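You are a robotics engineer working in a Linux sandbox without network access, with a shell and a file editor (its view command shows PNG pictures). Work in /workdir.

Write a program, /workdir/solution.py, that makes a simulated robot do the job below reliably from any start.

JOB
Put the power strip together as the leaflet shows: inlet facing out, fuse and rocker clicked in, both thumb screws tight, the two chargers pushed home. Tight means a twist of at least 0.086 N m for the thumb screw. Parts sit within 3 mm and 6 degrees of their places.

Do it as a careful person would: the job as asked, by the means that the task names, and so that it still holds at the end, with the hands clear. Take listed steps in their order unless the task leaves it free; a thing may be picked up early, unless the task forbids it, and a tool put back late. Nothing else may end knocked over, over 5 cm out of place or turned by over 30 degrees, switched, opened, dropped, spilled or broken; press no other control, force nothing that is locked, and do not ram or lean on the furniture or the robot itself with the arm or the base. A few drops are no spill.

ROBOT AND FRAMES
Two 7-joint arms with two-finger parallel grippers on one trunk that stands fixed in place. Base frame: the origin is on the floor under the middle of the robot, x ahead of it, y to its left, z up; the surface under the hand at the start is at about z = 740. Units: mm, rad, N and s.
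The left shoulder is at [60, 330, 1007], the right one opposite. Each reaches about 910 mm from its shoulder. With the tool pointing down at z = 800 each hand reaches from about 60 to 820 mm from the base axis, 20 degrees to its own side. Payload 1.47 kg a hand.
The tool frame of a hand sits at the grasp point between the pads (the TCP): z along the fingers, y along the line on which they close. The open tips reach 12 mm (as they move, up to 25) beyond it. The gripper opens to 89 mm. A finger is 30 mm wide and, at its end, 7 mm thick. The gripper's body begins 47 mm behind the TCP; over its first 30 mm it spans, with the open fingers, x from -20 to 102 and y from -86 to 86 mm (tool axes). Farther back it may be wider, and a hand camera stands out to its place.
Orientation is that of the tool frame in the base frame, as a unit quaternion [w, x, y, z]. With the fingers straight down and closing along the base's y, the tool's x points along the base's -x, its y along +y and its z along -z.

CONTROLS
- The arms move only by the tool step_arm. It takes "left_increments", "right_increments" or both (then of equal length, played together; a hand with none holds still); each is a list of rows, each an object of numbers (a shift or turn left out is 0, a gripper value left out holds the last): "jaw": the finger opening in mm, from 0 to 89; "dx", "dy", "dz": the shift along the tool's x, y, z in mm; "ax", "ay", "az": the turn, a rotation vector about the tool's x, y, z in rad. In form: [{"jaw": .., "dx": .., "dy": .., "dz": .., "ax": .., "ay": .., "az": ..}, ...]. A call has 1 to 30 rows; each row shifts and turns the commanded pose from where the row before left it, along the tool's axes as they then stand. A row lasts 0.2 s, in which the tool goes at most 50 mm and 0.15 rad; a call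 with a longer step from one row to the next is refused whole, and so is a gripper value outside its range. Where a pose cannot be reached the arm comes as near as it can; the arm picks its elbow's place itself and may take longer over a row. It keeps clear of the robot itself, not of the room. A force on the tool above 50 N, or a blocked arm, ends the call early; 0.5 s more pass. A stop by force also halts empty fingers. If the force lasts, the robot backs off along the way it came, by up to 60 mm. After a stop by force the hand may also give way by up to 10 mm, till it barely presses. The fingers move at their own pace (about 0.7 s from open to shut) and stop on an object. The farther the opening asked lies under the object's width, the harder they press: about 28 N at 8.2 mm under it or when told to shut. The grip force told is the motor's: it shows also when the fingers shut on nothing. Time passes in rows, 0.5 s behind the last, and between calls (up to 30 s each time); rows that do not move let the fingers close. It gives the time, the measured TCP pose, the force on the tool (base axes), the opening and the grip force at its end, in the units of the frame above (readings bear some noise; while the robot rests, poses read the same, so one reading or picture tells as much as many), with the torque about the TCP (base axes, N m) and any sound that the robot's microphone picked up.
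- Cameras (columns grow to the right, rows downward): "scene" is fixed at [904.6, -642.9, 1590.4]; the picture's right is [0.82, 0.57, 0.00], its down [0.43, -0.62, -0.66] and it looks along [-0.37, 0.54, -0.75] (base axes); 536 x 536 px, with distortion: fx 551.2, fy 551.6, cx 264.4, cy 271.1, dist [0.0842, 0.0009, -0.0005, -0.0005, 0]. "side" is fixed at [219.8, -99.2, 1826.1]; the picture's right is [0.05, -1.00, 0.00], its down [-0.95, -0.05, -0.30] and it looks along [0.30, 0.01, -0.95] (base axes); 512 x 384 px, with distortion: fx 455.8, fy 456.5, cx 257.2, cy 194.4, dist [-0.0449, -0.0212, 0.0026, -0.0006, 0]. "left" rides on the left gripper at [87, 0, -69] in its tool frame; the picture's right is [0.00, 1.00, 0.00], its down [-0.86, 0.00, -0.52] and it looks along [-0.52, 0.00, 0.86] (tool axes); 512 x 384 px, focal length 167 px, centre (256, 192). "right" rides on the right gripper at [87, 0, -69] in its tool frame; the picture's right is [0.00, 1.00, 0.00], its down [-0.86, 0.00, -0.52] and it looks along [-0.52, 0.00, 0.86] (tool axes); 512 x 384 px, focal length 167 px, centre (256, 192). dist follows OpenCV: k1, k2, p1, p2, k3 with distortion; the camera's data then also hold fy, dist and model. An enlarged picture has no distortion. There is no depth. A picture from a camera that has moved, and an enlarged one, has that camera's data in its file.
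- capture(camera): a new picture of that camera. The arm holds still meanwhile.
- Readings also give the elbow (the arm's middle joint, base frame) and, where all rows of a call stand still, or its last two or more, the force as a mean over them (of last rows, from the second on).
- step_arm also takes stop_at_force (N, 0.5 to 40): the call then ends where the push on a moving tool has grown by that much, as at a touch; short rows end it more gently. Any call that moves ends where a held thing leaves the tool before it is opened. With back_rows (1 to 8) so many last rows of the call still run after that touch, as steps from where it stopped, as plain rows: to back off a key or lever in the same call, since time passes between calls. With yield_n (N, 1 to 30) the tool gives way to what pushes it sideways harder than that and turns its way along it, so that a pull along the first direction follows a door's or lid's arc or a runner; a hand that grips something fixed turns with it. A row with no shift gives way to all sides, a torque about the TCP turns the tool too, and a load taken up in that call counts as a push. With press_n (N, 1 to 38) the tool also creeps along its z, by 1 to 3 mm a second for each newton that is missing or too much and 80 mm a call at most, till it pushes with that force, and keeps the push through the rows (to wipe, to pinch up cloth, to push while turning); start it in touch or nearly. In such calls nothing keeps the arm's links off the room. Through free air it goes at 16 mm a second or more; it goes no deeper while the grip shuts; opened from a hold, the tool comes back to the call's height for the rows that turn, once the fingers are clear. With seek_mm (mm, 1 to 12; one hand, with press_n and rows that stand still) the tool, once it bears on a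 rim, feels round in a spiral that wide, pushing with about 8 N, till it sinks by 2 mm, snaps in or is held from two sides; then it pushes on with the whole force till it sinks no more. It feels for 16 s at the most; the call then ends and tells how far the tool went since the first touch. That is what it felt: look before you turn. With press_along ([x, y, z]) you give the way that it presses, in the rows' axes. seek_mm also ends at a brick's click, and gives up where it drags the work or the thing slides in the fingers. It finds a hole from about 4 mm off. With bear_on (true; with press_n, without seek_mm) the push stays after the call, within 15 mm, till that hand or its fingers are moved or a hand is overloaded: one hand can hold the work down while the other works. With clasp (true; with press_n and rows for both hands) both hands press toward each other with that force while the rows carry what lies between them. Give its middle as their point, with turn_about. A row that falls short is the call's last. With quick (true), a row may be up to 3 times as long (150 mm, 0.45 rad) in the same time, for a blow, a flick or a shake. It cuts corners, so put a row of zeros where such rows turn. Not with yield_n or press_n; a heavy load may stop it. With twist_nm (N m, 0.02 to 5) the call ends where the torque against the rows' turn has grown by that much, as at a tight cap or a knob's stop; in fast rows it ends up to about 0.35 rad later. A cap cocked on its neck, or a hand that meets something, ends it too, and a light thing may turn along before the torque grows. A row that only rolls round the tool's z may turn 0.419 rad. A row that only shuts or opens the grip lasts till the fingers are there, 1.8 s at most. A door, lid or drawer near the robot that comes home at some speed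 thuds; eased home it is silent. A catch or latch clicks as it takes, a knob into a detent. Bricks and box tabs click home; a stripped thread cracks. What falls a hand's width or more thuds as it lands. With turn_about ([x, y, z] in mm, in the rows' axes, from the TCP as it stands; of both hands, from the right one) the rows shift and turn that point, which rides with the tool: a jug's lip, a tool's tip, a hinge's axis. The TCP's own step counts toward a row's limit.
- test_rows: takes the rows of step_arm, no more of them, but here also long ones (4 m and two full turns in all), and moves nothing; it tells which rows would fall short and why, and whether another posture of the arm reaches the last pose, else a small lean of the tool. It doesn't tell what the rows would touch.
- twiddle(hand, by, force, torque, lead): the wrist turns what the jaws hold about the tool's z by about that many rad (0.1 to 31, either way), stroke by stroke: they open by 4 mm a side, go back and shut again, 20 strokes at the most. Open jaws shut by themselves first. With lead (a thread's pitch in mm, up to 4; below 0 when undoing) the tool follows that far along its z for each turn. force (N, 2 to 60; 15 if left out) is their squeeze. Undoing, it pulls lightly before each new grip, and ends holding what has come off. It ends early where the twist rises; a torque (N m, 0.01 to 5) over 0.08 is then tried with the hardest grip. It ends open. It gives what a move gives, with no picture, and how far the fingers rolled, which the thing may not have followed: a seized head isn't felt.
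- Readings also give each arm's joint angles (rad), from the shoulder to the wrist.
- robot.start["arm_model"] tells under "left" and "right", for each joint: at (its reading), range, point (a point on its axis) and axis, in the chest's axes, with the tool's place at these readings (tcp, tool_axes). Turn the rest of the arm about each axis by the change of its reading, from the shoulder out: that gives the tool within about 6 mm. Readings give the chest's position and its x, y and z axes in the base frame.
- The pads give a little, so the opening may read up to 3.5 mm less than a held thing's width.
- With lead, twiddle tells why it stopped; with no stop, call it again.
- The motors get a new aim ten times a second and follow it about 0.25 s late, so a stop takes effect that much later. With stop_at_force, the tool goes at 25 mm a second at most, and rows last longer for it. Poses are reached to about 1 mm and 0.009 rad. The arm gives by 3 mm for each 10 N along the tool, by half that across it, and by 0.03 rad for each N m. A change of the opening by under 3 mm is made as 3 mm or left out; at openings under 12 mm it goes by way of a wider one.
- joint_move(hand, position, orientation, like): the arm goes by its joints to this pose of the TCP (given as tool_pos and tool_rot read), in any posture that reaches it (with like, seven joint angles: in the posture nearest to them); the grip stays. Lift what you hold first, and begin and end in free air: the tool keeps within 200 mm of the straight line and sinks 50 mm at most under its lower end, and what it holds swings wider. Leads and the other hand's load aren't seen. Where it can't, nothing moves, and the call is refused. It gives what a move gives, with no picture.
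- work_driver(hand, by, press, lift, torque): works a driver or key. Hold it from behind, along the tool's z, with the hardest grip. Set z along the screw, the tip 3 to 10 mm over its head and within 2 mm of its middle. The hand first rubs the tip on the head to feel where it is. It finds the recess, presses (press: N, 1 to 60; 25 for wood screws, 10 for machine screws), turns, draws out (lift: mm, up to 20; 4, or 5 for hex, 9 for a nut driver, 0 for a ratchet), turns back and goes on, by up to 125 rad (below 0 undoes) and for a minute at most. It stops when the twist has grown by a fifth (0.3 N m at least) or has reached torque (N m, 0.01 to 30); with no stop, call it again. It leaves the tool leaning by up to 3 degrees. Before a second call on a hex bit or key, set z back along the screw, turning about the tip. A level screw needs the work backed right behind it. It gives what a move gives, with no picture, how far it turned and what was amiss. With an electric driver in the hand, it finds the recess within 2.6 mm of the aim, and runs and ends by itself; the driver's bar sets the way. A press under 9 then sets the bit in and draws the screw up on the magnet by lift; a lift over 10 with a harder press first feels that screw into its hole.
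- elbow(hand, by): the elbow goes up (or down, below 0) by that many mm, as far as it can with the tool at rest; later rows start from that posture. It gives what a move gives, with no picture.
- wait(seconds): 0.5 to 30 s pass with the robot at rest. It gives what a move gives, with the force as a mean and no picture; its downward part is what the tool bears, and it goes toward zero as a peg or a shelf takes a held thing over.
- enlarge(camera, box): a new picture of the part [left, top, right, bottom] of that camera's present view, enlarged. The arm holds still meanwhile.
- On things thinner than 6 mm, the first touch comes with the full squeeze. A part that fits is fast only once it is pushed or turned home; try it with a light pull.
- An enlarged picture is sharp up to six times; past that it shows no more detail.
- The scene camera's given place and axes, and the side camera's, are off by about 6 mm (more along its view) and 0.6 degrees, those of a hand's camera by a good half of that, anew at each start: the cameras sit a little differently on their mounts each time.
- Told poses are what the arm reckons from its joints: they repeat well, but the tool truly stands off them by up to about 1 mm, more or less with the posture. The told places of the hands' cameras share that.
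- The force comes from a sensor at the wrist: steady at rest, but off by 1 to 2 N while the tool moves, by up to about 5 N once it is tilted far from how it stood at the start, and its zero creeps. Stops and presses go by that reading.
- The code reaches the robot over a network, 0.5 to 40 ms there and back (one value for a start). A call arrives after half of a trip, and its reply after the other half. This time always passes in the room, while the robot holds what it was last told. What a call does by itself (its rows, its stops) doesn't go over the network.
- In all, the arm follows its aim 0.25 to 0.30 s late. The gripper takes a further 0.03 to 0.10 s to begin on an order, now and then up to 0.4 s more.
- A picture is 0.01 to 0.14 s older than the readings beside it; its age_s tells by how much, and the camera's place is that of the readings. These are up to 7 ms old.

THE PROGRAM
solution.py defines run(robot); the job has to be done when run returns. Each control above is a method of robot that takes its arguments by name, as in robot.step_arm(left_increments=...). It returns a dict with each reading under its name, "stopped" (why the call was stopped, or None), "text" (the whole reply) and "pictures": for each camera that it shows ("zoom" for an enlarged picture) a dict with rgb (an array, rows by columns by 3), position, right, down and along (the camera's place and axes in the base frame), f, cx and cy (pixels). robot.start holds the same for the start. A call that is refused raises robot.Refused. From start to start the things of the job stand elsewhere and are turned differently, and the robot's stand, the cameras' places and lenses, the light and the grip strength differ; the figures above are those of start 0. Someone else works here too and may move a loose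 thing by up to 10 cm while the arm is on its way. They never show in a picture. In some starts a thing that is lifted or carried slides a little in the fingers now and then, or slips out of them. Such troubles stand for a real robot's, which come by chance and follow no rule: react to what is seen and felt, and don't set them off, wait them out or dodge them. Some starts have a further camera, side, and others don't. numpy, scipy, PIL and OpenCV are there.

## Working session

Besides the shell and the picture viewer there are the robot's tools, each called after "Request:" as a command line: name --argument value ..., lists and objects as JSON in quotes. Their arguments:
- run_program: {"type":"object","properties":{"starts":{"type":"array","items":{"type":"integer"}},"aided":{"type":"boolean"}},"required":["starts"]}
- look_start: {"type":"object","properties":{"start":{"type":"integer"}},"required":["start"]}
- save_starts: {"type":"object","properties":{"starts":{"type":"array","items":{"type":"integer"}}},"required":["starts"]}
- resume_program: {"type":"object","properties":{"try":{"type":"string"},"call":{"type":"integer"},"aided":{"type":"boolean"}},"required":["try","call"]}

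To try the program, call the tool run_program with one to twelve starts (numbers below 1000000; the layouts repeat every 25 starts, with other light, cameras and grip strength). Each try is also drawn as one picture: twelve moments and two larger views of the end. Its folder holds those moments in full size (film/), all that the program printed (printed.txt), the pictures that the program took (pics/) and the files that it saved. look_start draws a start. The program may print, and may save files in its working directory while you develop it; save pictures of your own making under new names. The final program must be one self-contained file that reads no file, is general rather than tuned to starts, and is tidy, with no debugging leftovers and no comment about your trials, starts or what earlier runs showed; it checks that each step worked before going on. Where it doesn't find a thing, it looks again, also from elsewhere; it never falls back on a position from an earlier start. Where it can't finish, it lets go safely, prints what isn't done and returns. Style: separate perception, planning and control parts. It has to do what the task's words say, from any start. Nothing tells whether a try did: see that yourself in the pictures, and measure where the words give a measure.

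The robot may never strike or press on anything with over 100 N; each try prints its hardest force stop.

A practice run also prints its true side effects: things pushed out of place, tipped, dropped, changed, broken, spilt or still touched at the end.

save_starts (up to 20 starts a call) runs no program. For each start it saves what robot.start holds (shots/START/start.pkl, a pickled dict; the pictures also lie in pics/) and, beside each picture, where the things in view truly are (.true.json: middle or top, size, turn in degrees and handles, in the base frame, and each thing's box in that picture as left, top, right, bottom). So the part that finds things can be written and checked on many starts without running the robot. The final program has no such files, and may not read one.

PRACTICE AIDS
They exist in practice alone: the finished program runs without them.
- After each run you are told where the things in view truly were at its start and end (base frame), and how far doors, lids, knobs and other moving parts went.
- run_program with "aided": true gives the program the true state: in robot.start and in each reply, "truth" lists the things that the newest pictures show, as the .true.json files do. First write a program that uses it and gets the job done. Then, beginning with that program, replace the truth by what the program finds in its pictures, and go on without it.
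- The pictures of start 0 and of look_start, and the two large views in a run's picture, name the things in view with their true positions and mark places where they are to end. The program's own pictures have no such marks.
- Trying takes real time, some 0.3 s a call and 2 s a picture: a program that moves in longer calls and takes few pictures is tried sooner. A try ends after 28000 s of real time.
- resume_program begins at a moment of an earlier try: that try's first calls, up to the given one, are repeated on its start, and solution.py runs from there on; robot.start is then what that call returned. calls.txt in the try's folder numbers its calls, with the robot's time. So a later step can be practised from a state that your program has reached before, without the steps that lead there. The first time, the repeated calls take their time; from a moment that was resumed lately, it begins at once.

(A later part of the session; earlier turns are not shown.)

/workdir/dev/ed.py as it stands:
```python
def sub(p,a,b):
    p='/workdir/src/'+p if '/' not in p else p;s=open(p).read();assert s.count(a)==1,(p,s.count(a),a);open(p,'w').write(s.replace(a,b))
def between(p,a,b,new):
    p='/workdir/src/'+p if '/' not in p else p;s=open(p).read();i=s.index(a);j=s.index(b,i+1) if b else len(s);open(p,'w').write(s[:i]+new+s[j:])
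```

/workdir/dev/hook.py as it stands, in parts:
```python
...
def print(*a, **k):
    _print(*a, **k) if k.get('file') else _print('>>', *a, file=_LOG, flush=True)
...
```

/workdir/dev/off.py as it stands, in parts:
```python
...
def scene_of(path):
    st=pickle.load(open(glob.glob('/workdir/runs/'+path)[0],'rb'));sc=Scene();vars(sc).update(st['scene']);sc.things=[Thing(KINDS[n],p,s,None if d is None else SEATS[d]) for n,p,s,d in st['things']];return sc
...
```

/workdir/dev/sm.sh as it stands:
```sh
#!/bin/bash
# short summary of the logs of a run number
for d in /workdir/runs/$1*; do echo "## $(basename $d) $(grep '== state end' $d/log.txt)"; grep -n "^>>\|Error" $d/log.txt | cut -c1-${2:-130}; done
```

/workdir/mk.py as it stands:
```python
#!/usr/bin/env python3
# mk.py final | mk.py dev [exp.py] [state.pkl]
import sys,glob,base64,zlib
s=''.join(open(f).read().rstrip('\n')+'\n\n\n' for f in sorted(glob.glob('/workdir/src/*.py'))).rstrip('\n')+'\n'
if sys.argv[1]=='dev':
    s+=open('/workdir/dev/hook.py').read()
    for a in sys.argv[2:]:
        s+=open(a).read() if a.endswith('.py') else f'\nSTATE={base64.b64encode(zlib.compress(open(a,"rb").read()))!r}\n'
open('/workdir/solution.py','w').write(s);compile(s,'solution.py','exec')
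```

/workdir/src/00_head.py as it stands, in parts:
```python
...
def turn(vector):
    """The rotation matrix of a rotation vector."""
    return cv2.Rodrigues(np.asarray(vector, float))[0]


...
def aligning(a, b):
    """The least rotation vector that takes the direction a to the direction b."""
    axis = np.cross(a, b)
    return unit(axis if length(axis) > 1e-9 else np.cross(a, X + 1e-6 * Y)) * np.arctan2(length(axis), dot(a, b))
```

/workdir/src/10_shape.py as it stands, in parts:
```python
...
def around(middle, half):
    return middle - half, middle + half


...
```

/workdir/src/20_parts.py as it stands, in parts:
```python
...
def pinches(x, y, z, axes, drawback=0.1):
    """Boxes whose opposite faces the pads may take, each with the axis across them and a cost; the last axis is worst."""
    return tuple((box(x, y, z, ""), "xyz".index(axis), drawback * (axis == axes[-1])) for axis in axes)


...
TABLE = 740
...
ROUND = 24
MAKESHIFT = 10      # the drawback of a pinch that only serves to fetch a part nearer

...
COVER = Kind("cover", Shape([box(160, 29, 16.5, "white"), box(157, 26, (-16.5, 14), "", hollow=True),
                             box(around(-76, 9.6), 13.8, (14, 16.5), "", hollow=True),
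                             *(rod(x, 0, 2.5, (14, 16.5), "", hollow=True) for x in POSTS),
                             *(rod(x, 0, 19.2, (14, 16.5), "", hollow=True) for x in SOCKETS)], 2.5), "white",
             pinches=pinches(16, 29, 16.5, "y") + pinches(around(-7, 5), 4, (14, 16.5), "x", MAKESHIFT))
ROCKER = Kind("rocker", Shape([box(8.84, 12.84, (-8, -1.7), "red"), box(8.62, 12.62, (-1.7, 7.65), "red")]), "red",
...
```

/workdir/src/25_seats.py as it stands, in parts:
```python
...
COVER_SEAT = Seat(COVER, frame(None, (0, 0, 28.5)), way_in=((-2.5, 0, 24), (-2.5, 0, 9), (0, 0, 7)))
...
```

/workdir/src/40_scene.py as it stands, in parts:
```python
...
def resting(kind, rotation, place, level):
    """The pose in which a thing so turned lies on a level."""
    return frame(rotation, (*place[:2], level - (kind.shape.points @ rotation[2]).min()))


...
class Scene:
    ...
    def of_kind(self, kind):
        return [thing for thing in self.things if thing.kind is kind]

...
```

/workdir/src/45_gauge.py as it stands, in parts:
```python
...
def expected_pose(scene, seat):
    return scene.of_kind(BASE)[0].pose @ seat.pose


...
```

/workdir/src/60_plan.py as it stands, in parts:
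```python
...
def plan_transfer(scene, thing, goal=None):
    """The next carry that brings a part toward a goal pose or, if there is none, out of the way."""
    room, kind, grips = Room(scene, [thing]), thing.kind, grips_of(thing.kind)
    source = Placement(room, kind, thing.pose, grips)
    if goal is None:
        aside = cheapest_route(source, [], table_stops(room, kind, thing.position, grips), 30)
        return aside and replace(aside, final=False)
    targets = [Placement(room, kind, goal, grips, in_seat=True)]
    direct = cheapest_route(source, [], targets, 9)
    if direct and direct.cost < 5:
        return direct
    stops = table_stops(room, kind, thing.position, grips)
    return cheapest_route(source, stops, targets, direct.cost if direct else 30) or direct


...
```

```bash
cd /workdir && dev/sm.sh 023; sed -n 1,110p runs/023_start1415/log.txt | cut -c1-190
```

```text
## 023_start1415 == state end call 2061 cpu 1004
36:>> cover: the hand met something on its way down
77:>> cover: the socket cup doesn't sit as it should
160:>> cover: the socket cup doesn't sit as it should
236:>> socket cup: a part isn't where it was
370:>> socket cup: the socket cup doesn't sit as it should
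446:>> socket cup: a part isn't where it was
490:>> socket cup: a part isn't where it was
657:>> cover: the cover doesn't go into its seat
731:>> cover: the fingers shut to 61.4 mm, not on the cover
806:>> cover: what is seen doesn't bear any plan out
884:>> cover: what is seen doesn't bear any plan out
936:>> cover: the fingers shut to 64.4 mm, not on the cover
1053:>> cover: the cover doesn't go into its seat
1141:>> rocker: no free way was found for the arm
1275:>> thumb screw: the hand met something on its way down
1313:>> thumb screw: the fingers shut to 0.0 mm, not on the thumb screw
1372:>> thumb screw: a part isn't where it was
1413:>> thumb screw: a part isn't where it was
1457:>> thumb screw: the fingers shut to 0.0 mm, not on the thumb screw
1484:>> thumb screw: a part isn't where it was
1514:>> thumb screw: a part isn't where it was
1576:>> thumb screw: the hand met something on its way down
1627:>> thumb screw: the fingers shut to 0.0 mm, not on the thumb screw
1659:>> thumb screw: a part isn't where it was
1660:>> Giving up: a part isn't where it was
1663:>> Not done: thumb screw, thumb screw, green charger, yellow charger
== state 10 call 467 cpu 1
STEP 10 cover
 plan cover [840.63 -20.86 756.22] 5.7s ('right', 'w', 10.0, 'lean', 45, 45, 'cost', 16.47, False, array([-21.78,  -7.  ,  31.66]))
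  #468 t644.2 join r n0 j  [834.  -28.2 843.9] F [-0.4 -0.1 -0.7] w 88.8 0.0 dq 0.05
  TRUE copper earth bar [ 685. -168.  763.  -90.    5.]
  TRUE brass contact rail [ 676. -167.  767.  -90.   49.]
  TRUE brass contact rail [ 697. -166.  764.  -84.   80.]
  TRUE mains inlet [686.  15. 765. -90.   0.]
  TRUE switch block [686. -53. 772. -90.   0.]
  TRUE socket cup [ 850. -458.  758.  -97.    0.]
  TRUE socket cup [ 688. -145.  775.  -90.   12.]
  TRUE socket cup [684. -99. 773. -90.   6.]
  TRUE socket cup [ 581. -337.  758.  -83.    0.]
  TRUE strip cover [841. -21. 756.  92.   0.]
  TRUE cartridge fuse [686. -25. 766. -90.  18.]
  TRUE red rocker [ 527. -180.  748.  156.    0.]
  TRUE thumb screw [657. 181. 757.  83.  90.]
  TRUE thumb screw [754. -44. 749.  21.  90.]
  TRUE green charger [ 627.   64.  763. -160.  100.]
  TRUE yellow charger [ 521.  171.  758. -106.  100.]
  fit#469 follow cover e0.97 c1.00 seen0.80 d [-0.2  -0.67 -0.07] [-0.02  0.07  0.02] at [840.44 -21.52 756.15] 
  #470 t647.4 step r n4 j24.0  [834.  -28.1 844.1] F [-0.6 -0.2 -0.8] w 23.7 0.0 
  #471 t648.2 step r n1 j  [834.  -28.1 844.1] F [-0.5  0.1 -0.9] w 23.7 0.1 
  #472 t650.9 step r n11 j {'stop_at_force': 5} [833.7 -29.  794.1] F [-0.2 -0.1 -0.9] w 23.7 0.1 
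  #473 t652.1 step r n2 j0.0  [833.7 -29.  794.2] F [ 0.   0.2 -0.6] w 7.0 28.0 
  #474 t653.5 step r n4 j  [833.8 -29.2 823.9] F [-0.3 -0.1 -2.6] w 7.0 28.0 
  TRUE strip cover [841. -22. 786.  92.   0.]
  fit#475 held cover e0.95 c0.97 seen0.79 d [-0.37 -0.03  0.13] [-0.09 -0.    0.05] at [840.26 -21.83 785.81] 0.95/0.95
  #476 t654.9 join r n0 j  [833.1 -30.  912.3] F [-0.6  0.  -2.8] w 7.0 27.9 dq 0.01
  #477 t657.2 join r n0 j  [ 791.  -324.4  869.2] F [-1.2 -0.1 -2. ] w 7.0 27.8 dq 0.01
  #478 t659.5 join r n0 j  [ 695.  -455.7  914. ] F [-0.2  0.  -1.9] w 7.0 27.6 dq 0.00
  #479 t660.6 join r n0 j  [ 694.7 -455.5  824.4] F [ 0.  -0.3 -2. ] w 7.0 28.4 dq 0.01
  TRUE strip cover [ 692. -445.  787.  150.    2.]
  fit#480 held cover e0.93 c0.97 seen0.78 d [ 0.25 -1.19  0.04] [1.45 0.02 1.26] at [ 690.9  -445.08  786.63] 0.93/0.93
  #481 t662.6 step r n5 j {'stop_at_force': 5} [ 695.  -456.   812.6] F [-0.1  0.   0.1] w 7.8 27.6  stopped in row 5 (right hand): force
>> cover: the hand met something on its way down
  FORGET cover [ 692. -446.  774.] assemble
  #482 t664.0 step r n4 j  [ 694.5 -455.5  842.1] F [ 0.1  0.2 -2.4] w 7.8 28.1 
  #483 t665.0 join r n0 j  [ 702.9 -409.3  845. ] F [ 0.   0.2 -1.5] w 7.8 28.1 dq 0.00
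  #484 t667.4 step r n30 j {'stop_at_force': 3.5} [ 703.6 -409.9  830.2] F [ 0.3  0.1 -0.4] w 7.0 28.1  stopped in row 9 (right hand): force
  #485 t668.6 step r n2 j19.0  [ 703.  -409.3  830.2] F [ 0.3  0.2 -1.2] w 18.9 0.2 
  #486 t670.3 step r n5 j  [ 702.8 -409.8  875.1] F [ 0.1  0.  -0.8] w 18.9 0.0 
  #487 t672.3 step r n4 j89.0  [ 702.7 -409.8  874.9] F [ 0.4  0.1 -0.7] w 88.8 0.1 
  #488 t675.0 join r n0 j  [ 621.1 -456.   987.2] F [ 0.1 -0.2 -0.6] w 88.8 0.1 dq 0.01
  TRUE socket cup [ 580. -336.  758.  -83.    0.]
  TRUE strip cover [ 698. -410.  790.  153.   38.]
  ident#493 cover e0.50 c0.82 seen0.81 s0.43 [ 644. -386.  756.] [-0. -0.  1.]
  ident#494 cover e0.44 c0.91 seen0.91 s0.41 [ 734. -432.  756.] [-0. -0.  1.]
  ident#495 cover e0.10 c0.34 seen0.98 s0.05 [ 564. -776.  757.] [ 0.01 -0.02  1.  ]
  ident#496 cover e0.25 c0.79 seen0.96 s0.21 [ 674. -387.  756.] [0.08 0.03 1.  ]
  ident#497 thumb screw e0.49 c1.00 seen0.32 s0.49 [ 481. -258.  749.] [ 1.  0. -0.]
  ident#498 thumb screw e0.63 c1.00 seen0.10 s0.63 [ 699. -199.  763.] [ 1.   -0.   -0.04]
  ident#499 thumb screw e0.12 c0.26 seen1.00 s0.05 [ 496. -187.  749.] [1. 0. 0.]
  ident#500 thumb screw e0.38 c0.86 seen1.00 s0.33 [ 699. -187.  798.] [ 1. -0. -0.]
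  ident#501 thumb screw e0.27 c0.69 seen1.00 s0.21 [ 676. -183.  798.] [ 1.  0. -0.]
== state 10b call 501 cpu 20
STEP 10 cover
  misfit None
  #502 t688.8 join r n0 j  [680.5 -60.1 869.5] F [-0.1 -0.1 -0.8] w 88.8 0.2 dq 0.01
  fit#503 locate base e0.66 c0.63 seen0.39 d [ 1.31 -0.88  0.07] [-0.01 -0.01  0.03] at [ 685.59 -130.31  747.07] 
  fit#504 inspect switch block e0.88 c0.98 seen0.78 d [ 0.2   0.28 -0.  ] [-0.02 -0.02 -0.36] at [685.76 -54.02 772.04] 0.88/0.89/0.88
  misfit [-0.28  0.2  -0.    0.36]
  fit#505 locate base e0.69 c0.74 seen0.42 d [-0.13  0.14  0.  ] [-0.01 -0.01  0.01] at [ 685.46 -130.17  747.  ] 
  fit#506 inspect inlet e0.90 c0.98 seen1.00 d [0.05 0.14 0.02] [-0.    0.05  0.  ] at [685.42  14.47 765.5 ] 0.90/0.91/0.92
  misfit [-0.14  0.05  0.02  0.05]
  fit#507 locate base e0.67 c0.80 seen0.38 d [-0.04  0.1   0.02] [-0.01 -0.01 -0.07] at [ 685.41 -130.07  747.02] 
  fit#508 inspect socket cup e0.86 c0.81 seen0.99 d [-1.48  0.14  1.94] [-0.45 -6.21  0.39] at [683.95 -99.92 772.96] 0.33/0.36/0.86
  misfit [-0.14 -1.48  2.11  6.23]
  #509 t693.5 join r n0 j  [ 680.4 -105.6  869.5] F [ 0.3 -0.2 -0.5] w 88.8 0.0 dq 0.03
  fit#510 locate base e0.72 c0.75 seen0.41 d [0.06 0.32 0.01] [-0.02 -0.02  0.03] at [ 685.47 -129.75  747.01] 
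  fit#511 inspect socket cup e0.89 c0.94 seen1.00 d [-1.61  0.09  1.99] [-0.35 -6.26  0.27] at [683.86 -99.66 772.98] 0.33/0.46/0.89
  misfit [-0.09 -1.61  2.12  6.27]
  #512 t697.5 join r n0 j  [679.6 -94.  869.2] F [ 0.1 -0.4 -0.7] w 88.8 0.2 dq 0.01
  fit#513 locate base e0.63 c0.57 seen0.41 d [-0.06  0.59 -0.02] [-0.01 -0.01  0.01] at [ 685.41 -129.16  746.98] 
  fit#514 inspect socket cup e0.80 c0.96 seen0.93 d [-1.2  -0.01  1.9 ] [ 0.12 -6.25  0.05] at [684.2  -99.17 772.87] 0.30/0.40/0.80
  misfit [ 0.01 -1.2   1.94  6.25]
>> cover: the socket cup doesn't sit as it should
  #515 t700.2 step r n5 j  [680.1 -93.6 914.2] F [ 0.3  0.3 -0.7] w 88.8 0.1 
  #516 t701.9 join r n0 j  [606.  -94.2 986.9] F [-0.2 -0.3 -0.3] w 88.8 0.1 dq 0.02
  ident#521 cover e0.29 c0.59 seen0.99 s0.20 [ 617. -399.  757.] [-0.07 -0.06  1.  ]
  ident#522 cover e0.35 c0.28 seen0.88 s0.16 [682. -44. 766.] [-0.03 -0.18  0.98]
  fit#523 rescan socket cup e0.85 c0.99 seen1.00 d [-0.48  0.01  0.82] [-0.26 -0.55 -0.14] at [683.72 -99.15 773.69] 
  fit#524 rescan green charger e0.82 c0.82 seen1.00 d [-0.35  0.98 -0.85] [1.4  1.77 0.89] at [626.66  64.04 762.94] 
  fit#525 rescan rocker e0.88 c1.00 seen1.00 d [ 0.07 -0.   -0.2 ] [ 0.01  0.03 -0.03] at [ 526.11 -180.49  747.84] 
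  fit#526 rescan thumb screw e0.74 c0.94 seen1.00 d [-0.33 -0.61 -0.02] [-0.   0.  -0.3] at [753.98 -43.95 748.89] 
  ident#527 thumb screw e0.59 c0.96 seen0.44 s0.57 [ 701. -118.  762.] [ 1. -0.  0.]
  ident#528 thumb screw e0.50 c0.81 seen0.95 s0.43 [698.  -1. 764.] [ 0.97  0.01 -0.23]
  ident#529 thumb screw e0.45 c0.98 seen0.39 s0.45 [ 697. -268.  761.] [0.98 0.01 0.19]
  ident#530 thumb screw e0.32 c0.60 seen0.92 s0.23 [ 676. -255.  791.] [ 1. -0. -0.]
  ident#531 thumb screw e0.25 c0.53 seen1.00 s0.16 [ 703. -208.  801.] [ 0. -0. -1.]
== state 6 call 531 cpu 37
STEP 6 socket cup
 plan socket cup [683.72 -99.15 773.69] 5.7s ('right', 'w', 44.0, 'lean', 7, 0, 'cost', 1.95, True, array([ 0.  ,  0.  , 18.91]))
  #532 t720.7 join r n0 j  [681.8 -99.  842.6] F [ 0.3 -0.3 -0.8] w 88.8 0.1 dq 0.02
  fit#533 follow socket cup e0.83 c0.87 seen1.00 d [-0.33 -1.04 -1.34] [-0.33  0.42  0.13] at [ 683.39 -100.19  772.34] 
  fit#534 follow thumb screw e0.82 c1.00 seen1.00 d [ 0.15 -0.74  0.05] [-0.01  0.01  0.07] at [754.13 -44.7  748.93] 
 plan socket cup [ 683.39 -100.19  772.34] 0.4s ('right', 'w', 44.0, 'lean', 6, 0, 'cost', 1.33, True, array([ 0.  ,  0.  , 22.91]))
  #535 t722.7 join r n0 j  [ 680.8 -100.4  845.1] F [ 0.5  0.4 -0.6] w 88.8 0.2 dq 0.02
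  fit#536 follow socket cup e0.81 c0.87 seen0.99 d [0.92 1.17 0.54] [ 0.16 -0.31  0.14] at [684.31 -99.02 772.88] 
  fit#537 follow thumb screw e0.81 c1.00 seen1.00 d [ 0.14  0.56 -0.04] [ 0.   -0.    0.01] at [754.27 -44.13 748.89] 
  #538 t725.0 step r n3 j58.0  [ 680.9 -100.4  845.4] F [ 0.2  0.2 -0.7] w 58.1 0.1 
  #539 t725.8 step r n1 j  [681.7 -98.7 845.5] F [ 0.2 -0.1 -0.5] w 58.1 0.1 
  #540 t728.4 step r n10 j {'stop_at_force': 5} [681.7 -99.2 795.9] F [ 0.3 -0.1 -0.6] w 58.1 0.0 
  #541 t729.9 step r n4 j0.0  [681.7 -99.1 796.1] F [ 0.9 -0.4 -0.9] w 44.0 27.5 
  #542 t732.0 step r n7 j  [681.  -99.3 857.3] F [ 0.   0.  -0.8] w 44.0 28.0 
  TRUE copper earth bar [ 684. -168.  763.  -90.   11.]
  TRUE brass contact rail [ 677. -167.  766.  -90.   52.]
  TRUE brass contact rail [ 696. -166.  764.  -85.   70.]
  TRUE socket cup [ 686. -145.  772.  -90.    4.]
  TRUE socket cup [684. -99. 834. -90.   6.]
```

```bash
cd /workdir && sed -n 1040,1145p runs/023_start1415/log.txt | cut -c1-170
```

```text
  #1452 t1659.1 step l n4 j  [ 684.  -118.3  843.5] F [ 0.3  0.5 -0.4] w 58.5 27.6 
  fit#1453 held cover e0.48 c0.60 seen0.56 d [ 1.35 -0.05  0.22] [-0.13 -0.16 -0.  ] at [ 684.32 -131.1   830.12] 0.48/0.52
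  #1454 t1660.3 join l n0 j  [ 684.1 -118.4  843.8] F [ 0.4  0.6 -0.4] w 58.5 27.0 dq 0.03
  #1455 t1662.0 step l n4 j {'stop_at_force': 5} [ 683.2 -118.3  823.8] F [0.5 0.4 0. ] w 58.5 28.2 
  TRUE strip cover [ 683. -128.  810.  -90.  179.]
  fit#1456 held cover e0.45 c0.60 seen0.55 d [-1.    0.16  0.03] [-0.14  0.07 -0.18] at [ 683.35 -130.73  810.07] 0.45/0.48
  #1457 t1663.2 step l n1 j {'stop_at_force': 5} [ 683.5 -119.3  824. ] F [ 0.4  0.4 -0.3] w 58.5 27.6 
  fit#1458 held cover e0.46 c0.59 seen0.55 d [ 0.32 -0.06  0.07] [-0.1  -0.02 -0.  ] at [ 684.16 -132.1   810.27] 0.46/0.48
  #1459 t1665.8 step l n10 j {'stop_at_force': 3.5} [ 684.1 -117.1  818.9] F [0.5 0.4 1.1] w 58.5 27.5  stopped in row 9 (left hand): force
  high 30.01
  #1460 t1667.2 step l n4 j  [ 683.5 -117.1  843.2] F [ 0.1  0.3 -0.3] w 58.5 28.2 
  fit#1461 held cover e0.49 c0.55 seen0.56 d [ 1.3  -0.08  0.2 ] [ 0.02 -0.12  0.04] at [ 683.95 -130.96  830.16] 0.49/0.51
  #1462 t1668.5 join l n0 j  [ 683.6 -117.4  843.4] F [ 0.4  0.1 -0.2] w 58.5 27.3 dq 0.02
>> cover: the cover doesn't go into its seat
  FORGET cover [ 684. -131.  830.] assemble
  #1463 t1669.9 step l n4 j  [ 683.4 -116.9  873.2] F [ 0.1  0.6 -0.2] w 58.5 27.7 
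  #1464 t1675.7 step l n30 j {'stop_at_force': 3.5} [ 685.6 -116.9  819.1] F [0.1 0.7 1.6] w 58.5 27.6  stopped in row 26 (left hand): force
  #1465 t1676.8 step l n2 j70.5  [ 684.2 -116.7  818.9] F [0.3 0.6 1.1] w 70.3 0.1 
  #1466 t1678.4 step l n5 j  [ 684.5 -116.2  863.9] F [0.3 0.6 0.6] w 70.3 0.0 
  #1467 t1679.6 step l n2 j89.0  [ 684.6 -116.3  864.2] F [0.4 0.4 1. ] w 88.4 0.1 
  #1468 t1681.5 join l n0 j  [ 610.   275.7 1031.4] F [ 0.2 -0.3  0. ] w 88.4 0.1 dq 0.03
  #1469 t1683.3 join l n0 j  [ 289.7  470.6 1019.6] F [-0.5 -0.6  0.2] w 88.4 0.0 dq 0.02
  #1470 t1685.2 join r n0 j  [ 609.6 -115.6  985.9] F [ 0.3  1.5 -0.8] w 88.4 0.1 dq 0.03
  TRUE strip cover [ 686. -126.  805.  -90.  180.]
  ident#1475 cover e0.79 c0.81 seen1.00 s0.67 [ 685. -127.  776.] [ 0.   -0.04  1.  ]
  fit#1476 rescan green charger e0.85 c0.79 seen1.00 d [-0.    0.22 -0.1 ] [ 0.28 -0.04 -0.02] at [626.41  64.   762.84] 
  fit#1477 rescan rocker e0.88 c1.00 seen1.00 d [-1.12 -0.21  0.09] [ 0.04 -0.03  0.4 ] at [ 525.57 -179.56  747.84] 
  fit#1478 rescan thumb screw e0.68 c0.94 seen1.00 d [-0.03  0.16 -0.02] [-0.    0.    0.06] at [753.74 -43.91 748.84] 
  ident#1479 thumb screw e0.63 c0.96 seen1.00 s0.61 [754. -44. 749.] [1. 0. 0.]
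  ident#1480 thumb screw e0.78 c0.49 seen1.00 s0.48 [656. 180. 757.] [1. 0. 0.]
  ident#1481 thumb screw e0.33 c0.89 seen0.85 s0.30 [661.  62. 749.] [ 1. -0. -0.]
  ident#1482 thumb screw e0.30 c0.96 seen0.62 s0.29 [ 666. -310.  754.] [ 1.   -0.    0.08]
  ident#1483 thumb screw e0.21 c0.42 seen1.00 s0.12 [ 708. -326.  749.] [ 1.  0. -0.]
== state 10j call 1483 cpu 579
STEP 10 cover
 plan cover [ 684.81 -126.71  775.56] 0.1s ('right', 'w', 58.0, 'lean', 15, 15, 'cost', 1.45, True, array([ 0.  ,  0.  , 14.67]))
  #1484 t1696.5 join r n0 j  [ 685.5 -130.5  839.3] F [ 0.   1.1 -0.9] w 88.4 0.1 dq 0.02
  fit#1485 follow thumb screw e0.65 c0.66 seen1.00 d [0.56 1.47 0.11] [-0.    0.01 -0.32] at [754.31 -42.44 748.94] 
  fit#1486 follow cover e0.69 c0.71 seen0.80 d [-0.63 -0.    0.36] [-0.4  -0.28  0.65] at [ 684.18 -126.71  775.92] 
  #1487 t1699.4 step r n2 j72.0  [ 685.5 -130.3  839.5] F [ 0.3  1.3 -1.2] w 71.8 0.2 
  #1488 t1700.1 step r n1 j  [ 684.6 -130.3  839.8] F [ 0.1  1.  -1.2] w 71.8 0.1 
  #1489 t1702.7 step r n10 j {'stop_at_force': 5} [ 684.7 -129.4  789.8] F [ 0.3  0.9 -1. ] w 71.8 0.0 
  #1490 t1704.5 step r n4 j0.0  [ 684.9 -130.   790. ] F [ 0.3  1.  -1. ] w 58.1 27.6 
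  #1491 t1706.3 step r n6 j  [ 685.1 -129.8  845.1] F [ 0.6  0.6 -2.8] w 58.1 27.3 
  TRUE strip cover [ 685. -126.  861.  -89.  179.]
  fit#1492 held cover e0.59 c0.41 seen0.74 d [ 0.39 -0.83  0.18] [ 0.92 -0.06 -0.16] at [ 685.29 -126.45  830.67] 0.59/0.63
  #1493 t1707.5 join r n0 j  [ 683.2 -133.6  844.6] F [ 0.3  0.9 -2.2] w 58.1 27.7 dq 0.01
  TRUE strip cover [ 683. -130.  860.  -90.  180.]
  fit#1494 held cover e0.63 c0.54 seen0.71 d [-0.17  0.02  0.15] [ 0.66 -0.05 -0.24] at [ 684.03 -129.99  830.38] 0.63/0.65
  #1495 t1710.1 step r n4 j {'stop_at_force': 5} [ 683.6 -135.2  825. ] F [ 0.7  0.7 -2.4] w 58.1 28.0 
  TRUE strip cover [ 684. -131.  841.  -90.  179.]
  fit#1496 held cover e0.51 c0.35 seen0.72 d [-0.09 -1.7   0.1 ] [-0.16 -0.08  0.49] at [ 685.99 -131.21  810.59] 0.51/0.28
  #1497 t1711.5 step r n1 j {'stop_at_force': 5} [ 682.3 -134.5  825.7] F [ 0.5  0.6 -2.3] w 58.1 27.6 
  TRUE strip cover [ 683. -131.  841.  -89.  180.]
  fit#1498 held cover e0.55 c0.41 seen0.73 d [-0.1   0.72  0.08] [ 0.19 -0.01  0.09] at [ 683.86 -130.58  810.95] 0.55/0.58
  #1499 t1714.4 step r n10 j {'stop_at_force': 3.5} [ 681.3 -132.1  813.7] F [ 0.1  0.9 -2.3] w 58.1 28.0 
  #1500 t1717.6 step r n13 j {'stop_at_force': 3.5} [ 682.  -132.4  799.1] F [ 0.5  0.4 -2.3] w 58.1 27.6 
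  #1501 t1718.8 step r n3 j {'stop_at_force': 3.5} [ 681.8 -134.9  797. ] F [ 0.4  0.6 -2.1] w 58.1 27.7 
  #1502 t1721.5 step r n9 j {'stop_at_force': 3.5} [ 681.8 -134.8  789.8] F [-0.1  1.1 -0.4] w 58.1 27.9  stopped in row 9 (right hand): force
  high -0.4
  #1503 t1722.6 step r n2 j63.1  [ 680.9 -135.1  789.9] F [ 0.1  1.  -0.7] w 62.9 0.0 
  #1504 t1724.6 step r n6 j  [ 681.7 -135.2  840.7] F [ 0.4  0.9 -1.2] w 62.9 0.1 
  #1505 t1726.1 step r n3 j89.0  [ 681.7 -135.2  840.6] F [ 0.3  0.8 -1.3] w 88.8 0.2 
  TRUE strip cover [ 682. -131.  805.  -89.  180.]
  fit#1506 inspect cover e0.66 c0.78 seen0.80 d [-1.56  0.04 -0.03] [-0.06 -0.01  0.41] at [ 682.51 -130.81  775.44] 0.66/0.64/0.65
  misfit [-0.03 -1.56  0.13  0.42]
== state 11 call 1506 cpu 584
STEP 11 rocker
 plan rocker [ 525.57 -179.56  747.84] 3.9s ('right', 'w', 18.0, 'lean', 0, 0, 'cost', 1.46, True, array([ 0.  ,  0.  , 25.46]))
  #1507 t1733.3 join r n0 j  [ 525.5 -179.5  823.8] F [ 0.1  0.9 -0.9] w 88.8 0.1 dq 0.03
  fit#1508 follow rocker e0.68 c1.00 seen1.00 d [ 0.52 -0.73 -0.12] [-0.01  0.02 -0.19] at [ 526.09 -180.3   747.72] 
  #1509 t1735.6 step r n4 j32.0  [ 525.7 -179.4  824. ] F [ 0.4  0.9 -1.1] w 31.4 0.1 
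  #1510 t1736.3 step r n1 j  [ 526.1 -180.6  824. ] F [ 0.3  0.9 -0.9] w 31.4 0.0 
  #1511 t1739.1 step r n11 j {'stop_at_force': 5} [ 526.1 -180.1  773. ] F [ 0.4  0.6 -0.8] w 31.4 0.0 
  #1512 t1740.7 step r n3 j0.0  [ 526.1 -180.1  773.1] F [ 0.4  1.  -0.7] w 18.1 27.7 
  #1513 t1742.1 step r n4 j  [ 526.2 -180.1  803.1] F [ 0.2  0.7 -1.1] w 18.1 27.4 
  TRUE red rocker [ 526. -179.  778.  156.    0.]
  fit#1514 held rocker e0.93 c1.00 seen0.51 d [-0.04 -0.01 -0.24] [0.1  2.63 0.07] at [ 526.04 -180.37  777.99] 0.76/0.93
  #1515 t1744.0 join r n0 j  [ 526.4 -180.7  842.2] F [-0.1  1.  -1.1] w 18.1 28.0 dq 0.02
  #1516 t1746.2 join r n0 j  [685.1 -54.6 849. ] F [ 0.4  1.1 -0.9] w 18.1 27.4 dq 0.03
  TRUE red rocker [684. -54. 824.  90.   3.]
  fit#1517 held rocker e0.94 c0.76 seen0.51 d [ 0.06  0.03 -0.18] [ 0.05  0.19 -0.1 ] at [683.92 -54.63 824.26] 0.94/0.90
  TRUE red rocker [684. -54. 825.  90.   3.]
  fit#1518 locate cover e0.44 c0.55 seen0.45 d [-1.57 -0.14 -0.11] [ 0.02 -0.03  0.25] at [ 682.51 -130.99  775.39] 
  #1519 t1748.3 step r n5 j {'stop_at_force': 5} [683.5 -55.1 829.8] F [ 0.6  1.2 -1. ] w 18.1 27.4 
  TRUE red rocker [682. -55. 805.  90.   3.]
  fit#1520 held rocker e0.53 c0.38 seen0.73 d [-0.09 -0.27  0.06] [0.23 0.02 0.5 ] at [682.09 -55.14 804.87] 0.53/0.44
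  #1521 t1750.6 step r n12 j {'stop_at_force': 3.5} [684.4 -54.9 825.6] F [ 0.5  1.1 -0.3] w 18.1 28.0  stopped in row 8 (right hand): force
  high 5.61
  #1522 t1767.7 step r n2 j {'press_n': 8, 'seek_mm': 3, 'press_along': [0.05, -0.0, 1.0]} [686.  -57.8 825.1] F [1.6 2.3 7.4] w 18.1 27.9  the right tool went since the 
  high 5.1
  #1523 t1769.2 step r n4 j  [683.2 -59.9 842.1] F [ 0.7  0.9 -0.9] w 18.1 28.1 
  TRUE brass contact rail [ 693. -169.  764.  -90.   69.]
  TRUE mains inlet [685.  15. 765. -90.   0.]
  TRUE switch block [684. -54. 772. -90.   1.]
  TRUE socket cup [ 685. -238.  771.   90.    0.]
  TRUE socket cup [ 685. -100.  771.  -90.    0.]
  TRUE strip cover [ 676. -133.  805.  -89.  180.]
  TRUE cartridge fuse [685. -26. 766. -90.  18.]
  TRUE red rocker [682. -60. 817.  90.   3.]
  fit#1524 held rocker e0.72 c0.64 seen0.73 d [ 1.76 -0.37 -5.72] [-1.4  25.12 -0.35] at [683.59 -59.1  823.03] 0.59/0.72
>> rocker: no free way was found for the arm
  FORGET rocker [684. -59. 823.] assemble
  #1525 t1771.2 step r n4 j  [683.9 -59.4 873.4] F [ 0.2  1.2 -1. ] w 18.1 27.7 
  #1526 t1773.1 join r n0 j  [558.1 -40.3 822.1] F [ 0.5  0.7 -1. ] w 18.1 28.4 dq 0.00
  #1527 t1778.2 step r n30 j {'stop_at_force': 3.5} [559.6 -40.3 773.4] F [ 0.7  0.8 -0.4] w 18.1 27.9  stopped in row 23 (right hand): force
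```

```bash
cd /workdir && cat src/40_scene.py
```

```text
FIXTURES = (BASE, RACK, CRADLE, LEAFLET)
COUNTS = {BASE: 1, RACK: 1, COVER: 1, CUP: 4, GREEN_CHARGER: 1, YELLOW_CHARGER: 1, SWITCH: 1, RAIL: 2, BAR: 1, INLET: 1,
          ROCKER: 1, CRADLE: 1, SCREW: 2, FUSE: 1}
DULL = ("white", "grey", "black")
LIKELY, GOOD, CERTAIN = 0.36, 0.52, 0.68
LYING_FLAT = covariance_of((5, 5, 0.4), (0.1, 0.1, 6))
LEANING = covariance_of((4, 4, 0.4), 3)
LYING_ANYHOW = covariance_of(4, 5)


@dataclass(eq=False)
class Thing:
    kind: Kind
    pose: np.ndarray
    score: float = 1.0
    seat: Seat = None
    attempts: int = 0           # how often it was pressed or turned without coming home

    @property
    def seated(self):
        return self.seat is not None

    @property
    def position(self):
        return self.pose[:3, 3]

    @property
    def points(self):
        return carry(self.pose, self.kind.shape.points)

    @property
    def loose(self):
        return not self.seated and self.kind not in FIXTURES

    def encloses(self, points):
        return within(carry(inverse(self.pose), points), self.kind.shape.low - 1, self.kind.shape.high + 1).all(-1)

    def distance_to(self, point):
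        return self.kind.shape.gap_to(carry(inverse(self.pose), point)[None], 999)


@dataclass
class Held:
    """A thing between the fingers, and its pose in the tool's axes."""
    thing: Thing
    pose: np.ndarray


def resting(kind, rotation, place, level):
    """The pose in which a thing so turned lies on a level."""
    return frame(rotation, (*place[:2], level - (kind.shape.points @ rotation[2]).min()))


def nearest_rest(kind, rotation):
    ups = np.array([rotation @ twin[:3, :3] @ up for up in kind.rests for twin in kind.twins])
    return turn(aligning(ups[ups[:, 2].argmax()], Z)) @ rotation


def footprints(kind, up, points):
    """The rotations and places in which a thing, with this side up, covers most of the points on the table."""
    cell, laid = max(2.0, kind.shape.radius / 40), turn(aligning(up, Z))
    coloured = np.vstack([corners_of(s) for s in kind.shape.solids if s.colour == kind.colour]) @ laid.T
    middle, size = (coloured.max(0) + coloured.min(0)) / 2, np.ptp(coloured, axis=0)
    half_turn = kind.reversible or (kind.symmetry > 1 and abs(up[2]) == 1)
    found = []
    for yaw in spread(0, np.pi if half_turn else 2 * np.pi, min(5 / kind.shape.radius, 0.26)):
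        local = points[:, :2] @ turn(yaw * Z)[:2, :2] / cell
        origin = local.min(0) - 2
        cells = np.int32(np.rint(local - origin))
        counts = np.zeros(cells.max(0) + 3, np.float32)
        np.add.at(counts, tuple(cells.T), 1)
        counts = cv2.boxFilter(counts, -1, np.int32(size[1::-1] / cell / 2 + 0.5) * 2 + 1, normalize=False,
                               borderType=cv2.BORDER_CONSTANT)
        best = np.argwhere(counts > 0.97 * counts.max())
        best = best[length(best - best.mean(0)).argmin()]
        found.append((counts.max(), turn(yaw * Z) @ laid, turn(yaw * Z) @ (np.r_[(best + origin) * cell, 0] - middle)))
    most = max(count for count, _, _ in found)
    return [(rotation, place) for count, rotation, place in sorted(found, key=lambda f: -f[0]) if count > 0.72 * most]


class Scene:
    """What is known of the table and the things on it."""

    def __init__(self):
        self.things = []
        self.table_low, self.table_high = np.full(2, np.inf), np.full(2, -np.inf)
        self.white_borders = np.empty((0, 3))
        self.last_places = {}       # where a thing of each kind was last lost from sight
        self.setbacks = []          # poses of the tool at which something went wrong

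    def of_kind(self, kind):
        return [thing for thing in self.things if thing.kind is kind]

    def spare(self, kind):
        return [thing for thing in self.of_kind(kind) if thing.loose]

    def strays(self):
        """The things that lie loose on the strip."""
        to_base = inverse(self.of_kind(BASE)[0].pose)
        return [thing for thing in self.things
                if thing.loose and (np.abs(carry(to_base, thing.points)) < COVER.shape.high - 2)[:, :2].all(1).any()]

    def missing(self):
        return [kind for kind, count in COUNTS.items() if len(self.of_kind(kind)) < count]

    def ground(self, points):
        """The height of the table, or of what is fixed on it, under each point. Rims don't count."""
        heights = np.full(len(points), float(TABLE))
        for thing in self.things:
            if not thing.loose and thing.kind is not LEAFLET:
                shape, local = thing.kind.shape, carry(inverse(thing.pose), points)
                over = (np.abs(local[:, None, :2] - shape.middles[:, :2]) < shape.halves[:, :2] - 3).all(2)
                tops = thing.position[2] + shape.middles[:, 2] + shape.halves[:, 2]
                heights = np.maximum(heights, (over * tops).max(1))
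        return heights

    def close_up(self, camera, points, margin, without=()):
        """A picture of the points, told what else may stand before them."""
        picture = camera.picture_of(points, margin)
        middle = np.mean(points, 0)
        picture.obstacles += [(thing.kind.shape, thing.pose, -1.0) for thing in self.things
                              if thing not in without and thing.kind is not LEAFLET and thing.distance_to(middle) < 99]
        return picture

    def learn_table(self, picture):
        """Widens the table's known bounds by the largest patch of its colour."""
        mask = cv2.morphologyEx(np.uint8(picture.mask("table")), cv2.MORPH_OPEN, np.ones((7, 7)))
        contours = cv2.findContours(mask, cv2.RETR_EXTERNAL, cv2.CHAIN_APPROX_NONE)[0]
        if contours:
            border = picture.on_level(max(contours, key=cv2.contourArea)[:, 0], TABLE)[:, :2]
            low, high = np.percentile(border, (2, 98), axis=0)
            self.table_low, self.table_high = np.minimum(self.table_low, low), np.maximum(self.table_high, high)

    def unexplained(self, picture, kind):
        """The pixels of a kind's colour that neither the hand nor a known thing accounts for."""
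        hand, hand_pose, _ = picture.obstacles[0]
        fingers = [solid for solid in hand.solids if solid.high[1] > -40]
        mask = picture.mask(kind.colour) & ~picture.silhouette(fingers, hand_pose, 1)
        for thing in self.things:
            doubtful = thing.kind is kind and thing.score <= CERTAIN and not thing.seated
            covered = thing.kind is BASE and kind is COVER and COVER in self.last_places
            if not (doubtful or covered) and (thing.kind is not LEAFLET or self.of_kind(COVER)):
                solids = [s for s in thing.kind.shape.solids
                          if s.colour == kind.colour or thing.kind is LEAFLET or (thing.loose and kind.colour in DULL)]
                mask &= ~picture.silhouette(solids, thing.pose, 2)
        return cv2.morphologyEx(np.uint8(mask), cv2.MORPH_OPEN, np.ones((3, 3)))

    def likeliest_blob(self, picture, kind, tried):
        """The pixels of the patch on the table that comes nearest to such a thing in size."""
        mask = self.unexplained(picture, kind) * ~tried
        labels = cv2.connectedComponents(cv2.dilate(mask, np.ones((5, 5))))[1]
        pixels, labels, blobs = np.c_[columns, rows], labels[rows, columns], []
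        usual = min((kind.shape.faces[2] == kind.colour).sum() * kind.shape.spacing ** 2,
                    np.prod(np.sort(kind.shape.high - kind.shape.low)[1:]))
        for label in np.flatnonzero(np.bincount(labels) > 20):
            blob = pixels[labels == label]
            middle = picture.on_level(blob.mean(0), TABLE + 10)
            size = len(blob) / picture.scale_at(middle) ** 2 / usual
            if within(size, 0.15, 7) and within(middle[:2], self.table_low - 15, self.table_high + 15).all():
                blobs.append((abs(np.log(size)), blob))
        return min(blobs, key=lambda item: item[0], default=(0, None))[1]

    def refit(self, picture, kind, pose):
        """Fits a thing near a pose, on whatever lies under it: flat, unless the picture shows that it isn't."""
        def grounded(place, rotation):
            slope, result = (picture.eye - place) / (picture.eye[2] - place[2]), frame(rotation, place)
            for stage in range(1 if kind in FIXTURES else 3):
                points = carry(result, kind.shape.points)
                result = shifted(result, ((self.ground(points) if stage else TABLE) - points[:, 2]).max() * slope)
            return result

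        shape, starts = kind.shape, (pose, grounded(pose[:3, 3], pose[:3, :3]))
        slid = [shifted(start, way * along * pose[:3, 0])
                for start in starts for way in (1, -1) for along in np.arange(18, shape.high[0] / 2, 18)]
        free = plainest(0.06, *(best_fit(picture, shape, poses, 9, LYING_ANYHOW) for poses in (starts, slid) if poses))
        place, rotation = free.pose[:3, 3], free.pose[:3, :3]
        flat, leaning = (fit(picture, shape, start, Estimate(start, covariance)) for start, covariance in (
            (grounded(place, nearest_rest(kind, rotation)), LYING_FLAT), (grounded(place, rotation), LEANING)))
        alone = all(other.gap_to(carry(inverse(at) @ flat.pose, shape.points), 4) > 3
                    for other, at, _ in picture.obstacles)
        return flat if kind in FIXTURES else plainest(0.02 + 1 / shape.radius + 0.1 * alone, flat, leaning, free)

    def identify(self, camera, picture, kind, blob):
        """Looks closely at a patch and fits the thing to it, in each way that it may lie."""
        best, close = None, None
        level = TABLE if kind in FIXTURES else self.ground(picture.on_level([blob.mean(0)], TABLE + 10))[0]
        doubtful = [thing for thing in self.of_kind(kind) if thing.score <= CERTAIN]
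        for up in kind.rests:
            heights = kind.shape.faces[0] @ up
            points = picture.on_level(blob[some_of(len(blob), 1500)], level + np.median(heights) - heights.min())
            poses = [resting(kind, rotation, place, level) for rotation, place in footprints(kind, up, points)]
            close = close or self.close_up(camera, carry(poses[0], kind.shape.corners), 14, doubtful)
            estimate = best_fit(close, kind.shape, poses, 8 + kind.shape.radius / 12, LYING_ANYHOW, keep=4)
            best = estimate if best is None or estimate.score > best.score + 0.04 else best
            if best.score > CERTAIN + 0.1:
                break
        return self.refit(close, kind, best.pose) if best.score > 0.6 * LIKELY else best

    def add(self, kind, estimate):
        """Keeps the likeliest of a kind, and of things in one place."""
        new = Thing(kind, estimate.pose, estimate.score * estimate.seen ** 0.3)
        rivals = [thing for thing in self.things if not thing.seated and thing.loose == new.loose
                  and (thing.encloses(new.position) or new.encloses(thing.position))]
        same = next((rival for rival in rivals if rival.kind is kind), new)
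        if len(set(self.of_kind(kind)) - set(rivals)) == COUNTS[kind]:
            rivals.append(min(self.of_kind(kind), key=lambda thing: thing.score + thing.seated))
        if all(rival.score < new.score and not rival.seated for rival in rivals):
            same.pose, same.score = new.pose, new.score
            self.things = [thing for thing in self.things if thing not in rivals] + [same]

    def follow(self, camera, thing):
        """Measures a thing anew. Tells whether it is "seen", "hidden" or "gone"."""
        if not camera.faces(thing.position):
            return "hidden"
        picture = self.close_up(camera, carry(thing.pose, thing.kind.shape.corners), 12, [thing])
        if picture.outline(thing.kind.shape, thing.pose, 200)[3] < 0.5:
            return "hidden"
        estimate = self.refit(picture, thing.kind, thing.pose)
        if not estimate.plausible or max(estimate.score, 0.7 * estimate.edges) < 0.55 * thing.score:
            return "gone"
        thing.pose, thing.score = estimate.pose, estimate.score
        return "seen"

    def forget(self, thing):
        self.things.remove(thing)
        self.last_places[thing.kind] = thing.position

    def scan(self, camera):
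        """Looks over the camera's view for what is missing or in doubt, and measures anew what lies loose there."""
        picture, known = camera.panorama(), [thing for thing in self.things if thing.loose]
        self.learn_table(picture)
        for kind, count in COUNTS.items():
            for thing in self.of_kind(kind):
                if (thing in known and length(thing.position[:2] - picture.eye[:2]) < 220
                        and self.follow(camera, thing) == "gone"):
                    self.forget(thing)
            tried = np.zeros(picture.rgb.shape[:2], bool)
            for _ in range(count + 3):
                sure = sum(thing.score > CERTAIN or thing.seated for thing in self.of_kind(kind))
                blob = self.likeliest_blob(picture, kind, tried) if sure < count else None
                if blob is None:
                    break
                estimate = self.identify(camera, picture, kind, blob)
                covered = picture.silhouette(kind.shape.solids, estimate.pose, 2.5)
                tried |= covered
                if estimate.score < 0.6 * LIKELY or covered[blob[:, 1], blob[:, 0]].mean() < 0.15:
                    tried[blob[:, 1], blob[:, 0]] = True
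                if estimate.score > LIKELY and estimate.seen > 0.45:
                    self.add(kind, estimate)
        self.find_leaflet(picture)

    def find_leaflet(self, picture):
        """Its foot is the longest straight border, facing the robot, between the table and a large white patch."""
        self.things = [thing for thing in self.things if thing.kind is not LEAFLET]
        white = cv2.morphologyEx(self.unexplained(picture, LEAFLET), cv2.MORPH_CLOSE, np.ones((9, 9)))
        white = cv2.morphologyEx(white, cv2.MORPH_OPEN, np.ones((25, 25)))
        rows, columns = np.nonzero(cv2.dilate(white, np.ones((9, 9))) * picture.mask("table"))
        self.white_borders = np.unique(np.vstack(
            [self.white_borders, np.rint(picture.on_level(np.c_[columns, rows], TABLE) / 4) * 4]), axis=0)
        points = self.white_borders[within(self.white_borders[:, 0] - self.table_low[0], 250, 600)]
        for thing in self.of_kind(COVER):
            points = points[(np.abs(carry(inverse(thing.pose), points)) > COVER.shape.high + 12)[:, :2].any(1)]
        lines = [(yaw, points[np.abs(ahead - at) < 5]) for yaw in np.arange(-40, 41) * DEG
                 for ahead in [points @ turn(yaw * Z)[:, 0]] for at in np.unique(np.rint(ahead / 4) * 4)]
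        yaw, foot = max(lines, key=lambda line: len(line[1]), default=(0, ()))
        if len(foot) > 40:
            middle = np.percentile(foot, (2, 98), axis=0).mean(0)
            self.things.append(Thing(LEAFLET, frame(turn(yaw * Z) @ turn(LEAFLET_LEAN * Y), middle)))
```

```bash
cd /workdir && ls dev exp d2; cat dev/t_scan.py 2>/dev/null | head -40
```

```text
d2:
0.png
1.png
10.png
11.png
12.png
13.png
14.png
15.png
16.png
17.png
18.png
19.png
2.png
20.png
21.png
22.png
23.png
24.png
25.png
26.png
27.png
28.png
29.png
3.png
30.png
31.png
32.png
33.png
34.png
35.png
36.png
37.png
4.png
5.png
6.png
7.png
8.png
9.png
scene101.pkl
scene1017.pkl
scene1120.pkl
scene1224.pkl
scene228.pkl
scene354.pkl
scene406.pkl
scene532.pkl
scene659.pkl
scene712.pkl
scene840.pkl
scene916.pkl
shots.pkl

dev:
data.py
ed.py
fit0.py
highs.py
hook.py
m2.py
m_base.py
m_finger.py
m_fix.py
m_joint.py
m_parts.py
m_parts2.py
mini.py
mock.py
off.py
pic.py
sm.sh
t_follow.py
t_insp.py
t_plan.py
t_scan.py
tri.py

exp:
ch.py
e1.py
e2.py
e3.py
e4.py
e5.py
e6.py
grip_push.py
jm.py
res.py
tw.py
exec(open('/workdir/dev/off.py').read())
ims=[]
for st in map(int,sys.argv[1:]):
    F=Fake(st);F.calibrate();sc=Scene();t0=time.time();pans=[]
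    for k in (0,1,2,3,4,5): c=F.at(k);sc.scan(c);pans.append(c.panorama())
    msg=[]
    for t in truth(st):
        K=KIND_OF[t['name']];th=min(sc.of_kind(K),key=lambda a:length(a.position-t['centre']),default=None)
        if th is None: msg.append(f'MISS {K.name} {t["centre"]}');continue
        d=th.position-t['centre'];per=360/K.symmetry;dy=(heading(th.pose[:3,0])/DEG-t['yaw']+per/2)%per-per/2 if K.rests[0] is Z else 0;tl=np.arccos(th.pose[2,2])/DEG-t.get('tilt',0) if K is not FUSE else 0
        if length(d)>3.5 or abs(dy)>2.5 or abs(tl)>4 or th.score<.45: msg.append(f'{K.name} {d} yaw {dy:.0f} tilt {tl:.0f} s {th.score:.2f}')
    print(st,f'{time.time()-t0:.0f}s',F.n,[(a.kind.name,*a.position[:2].round().tolist(),round(heading(a.pose[:3,0])/DEG),round(float(a.score),2)) for a in sc.things if a.kind in(LEAFLET,BASE)],msg)
    pickle.dump(([(a.kind.name,a.pose,a.score) for a in sc.things],sc.table_low,sc.table_high),open(f'/workdir/d2/scene{st}.pkl','wb'))
    tile([overlay(p,[(a.kind.shape,a.pose,f'{a.score:.2f}') for a in sc.things],.5) for p in pans],3,f'/workdir/v/scan{st}.png')
```

```bash
cd /workdir && python3 - <<'E'
exec(open('/workdir/dev/ed.py').read())
sub('20_parts.py','''             pinches=pinches(16, 29, 16.5, "y") + pinches(around(-7, 5), 4, (14, 16.5), "x", MAKESHIFT))''','''             (Z, Y, -Y, -Z), 1, pinches(16, 29, 16.5, "y") + pinches(around(-7, 5), 4, (14, 16.5), "x", MAKESHIFT))''')
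sub('20_parts.py','MAKESHIFT = 10      #','MAKESHIFT = 6       #')
E
sed -i 's/grips), 30)/grips), 40)/; s/direct.cost if direct else 30)/direct.cost if direct else 40)/' src/60_plan.py
cat > /tmp/t1.py <<'E'
exec(open('/workdir/dev/off.py').read())
for up in (Z,Y,-Y,-Z):
  sc=scene_of('022_start1415/state_10.pkl');t=sc.of_kind(COVER)[0];goal=expected_pose(sc,COVER_SEAT)
  if up is not Z: t.pose=resting(COVER,turn(2.5*Z)@turn(aligning(up,Z)),(690,-440),TABLE)
  print(up)
  for k in range(5):
    t0=time.time();p=plan_transfer(sc,t,goal)
    if not p: print('none',time.time()-t0);break
    T=p.source.part@p.grip.tool
    print(' ',p.hand,p.grip.width,round(p.cost,1),p.final,T[:3,2],p.target.part[:3,3],p.target.part[2,:3],round(time.time()-t0,1));t.pose=p.target.part
    if p.final: break
E
OMP_NUM_THREADS=1 python3 /tmp/t1.py & OMP_NUM_THREADS=1 python3 dev/t_scan.py 101 228 354 840 | cut -c1-330; wait
```

```text
[0. 0. 1.]
  right 10.0 12.5 False [ 0.71  0.02 -0.71] [ 691.98 -446.21  756.5 ] [0. 0. 1.] 3.2
  right 58.0 1.0 True [-0.  0. -1.] [ 684.3  -129.41  775.82] [ 0. -0.  1.] 0.0
[0. 1. 0.]
  right 10.0 25.2 False [ 0.52  0.69 -0.5 ] [ 686.52 -437.1   769.  ] [0. 1. 0.] 0.5
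  right 10.0 12.7 False [ 0.    0.71 -0.71] [ 691.98 -446.21  756.5 ] [0. 0. 1.] 0.5
  right 58.0 1.0 True [-0.  0. -1.] [ 684.3  -129.41  775.82] [ 0. -0.  1.] 0.0
[-0. -1. -0.]
  right 10.0 12.6 False [ 0.42  0.57 -0.71] [ 668.02 -433.79  756.5 ] [0. 0. 1.] 0.5
  right 58.0 1.1 True [ 0. -0. -1.] [ 684.3  -129.41  775.82] [ 0. -0.  1.] 0.0
[-0. -0. -1.]
none 0.48415136337280273
101 27s 104 [('base', 685.0, -130.0, -90, 0.8), ('leaflet', 936.0, -196.0, -1, 1.0)] []
228 36s 121 [('base', 436.0, -79.0, -90, 0.82), ('leaflet', 640.0, -40.0, 0, 1.0)] []
354 68s 139 [('base', 634.0, -128.0, -90, 0.7), ('leaflet', 884.0, -210.0, 0, 1.0)] []
840 46s 123 [('base', 684.0, -131.0, -90, 0.78), ('leaflet', 918.0, -136.0, -3, 1.0)] ['thumb screw [-1.24 -2.38 -0.65] yaw 0 tilt -0 s 0.45']
```

```bash
cd /workdir && (OMP_NUM_THREADS=1 timeout 500 python3 dev/mock.py 840 0 2>&1 | tail -3 &  OMP_NUM_THREADS=1 timeout 500 python3 dev/mock.py 532 0.1 3 2>&1 | tail -6; wait) && ./mk.py dev
```

```text
840 84s 1 [] ['The power strip is assembled.']
532 206s 27 ["'t seen to stand in its hole", '.0 mm, not on the socket cup', '0 mm, not on the thumb screw', 'art slipped from the fingers', 'et something on its way down', 'made out between the fingers', "the rocker didn't click"] ['Not done: thumb screw, thumb screw, green charger, yellow charger']
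```

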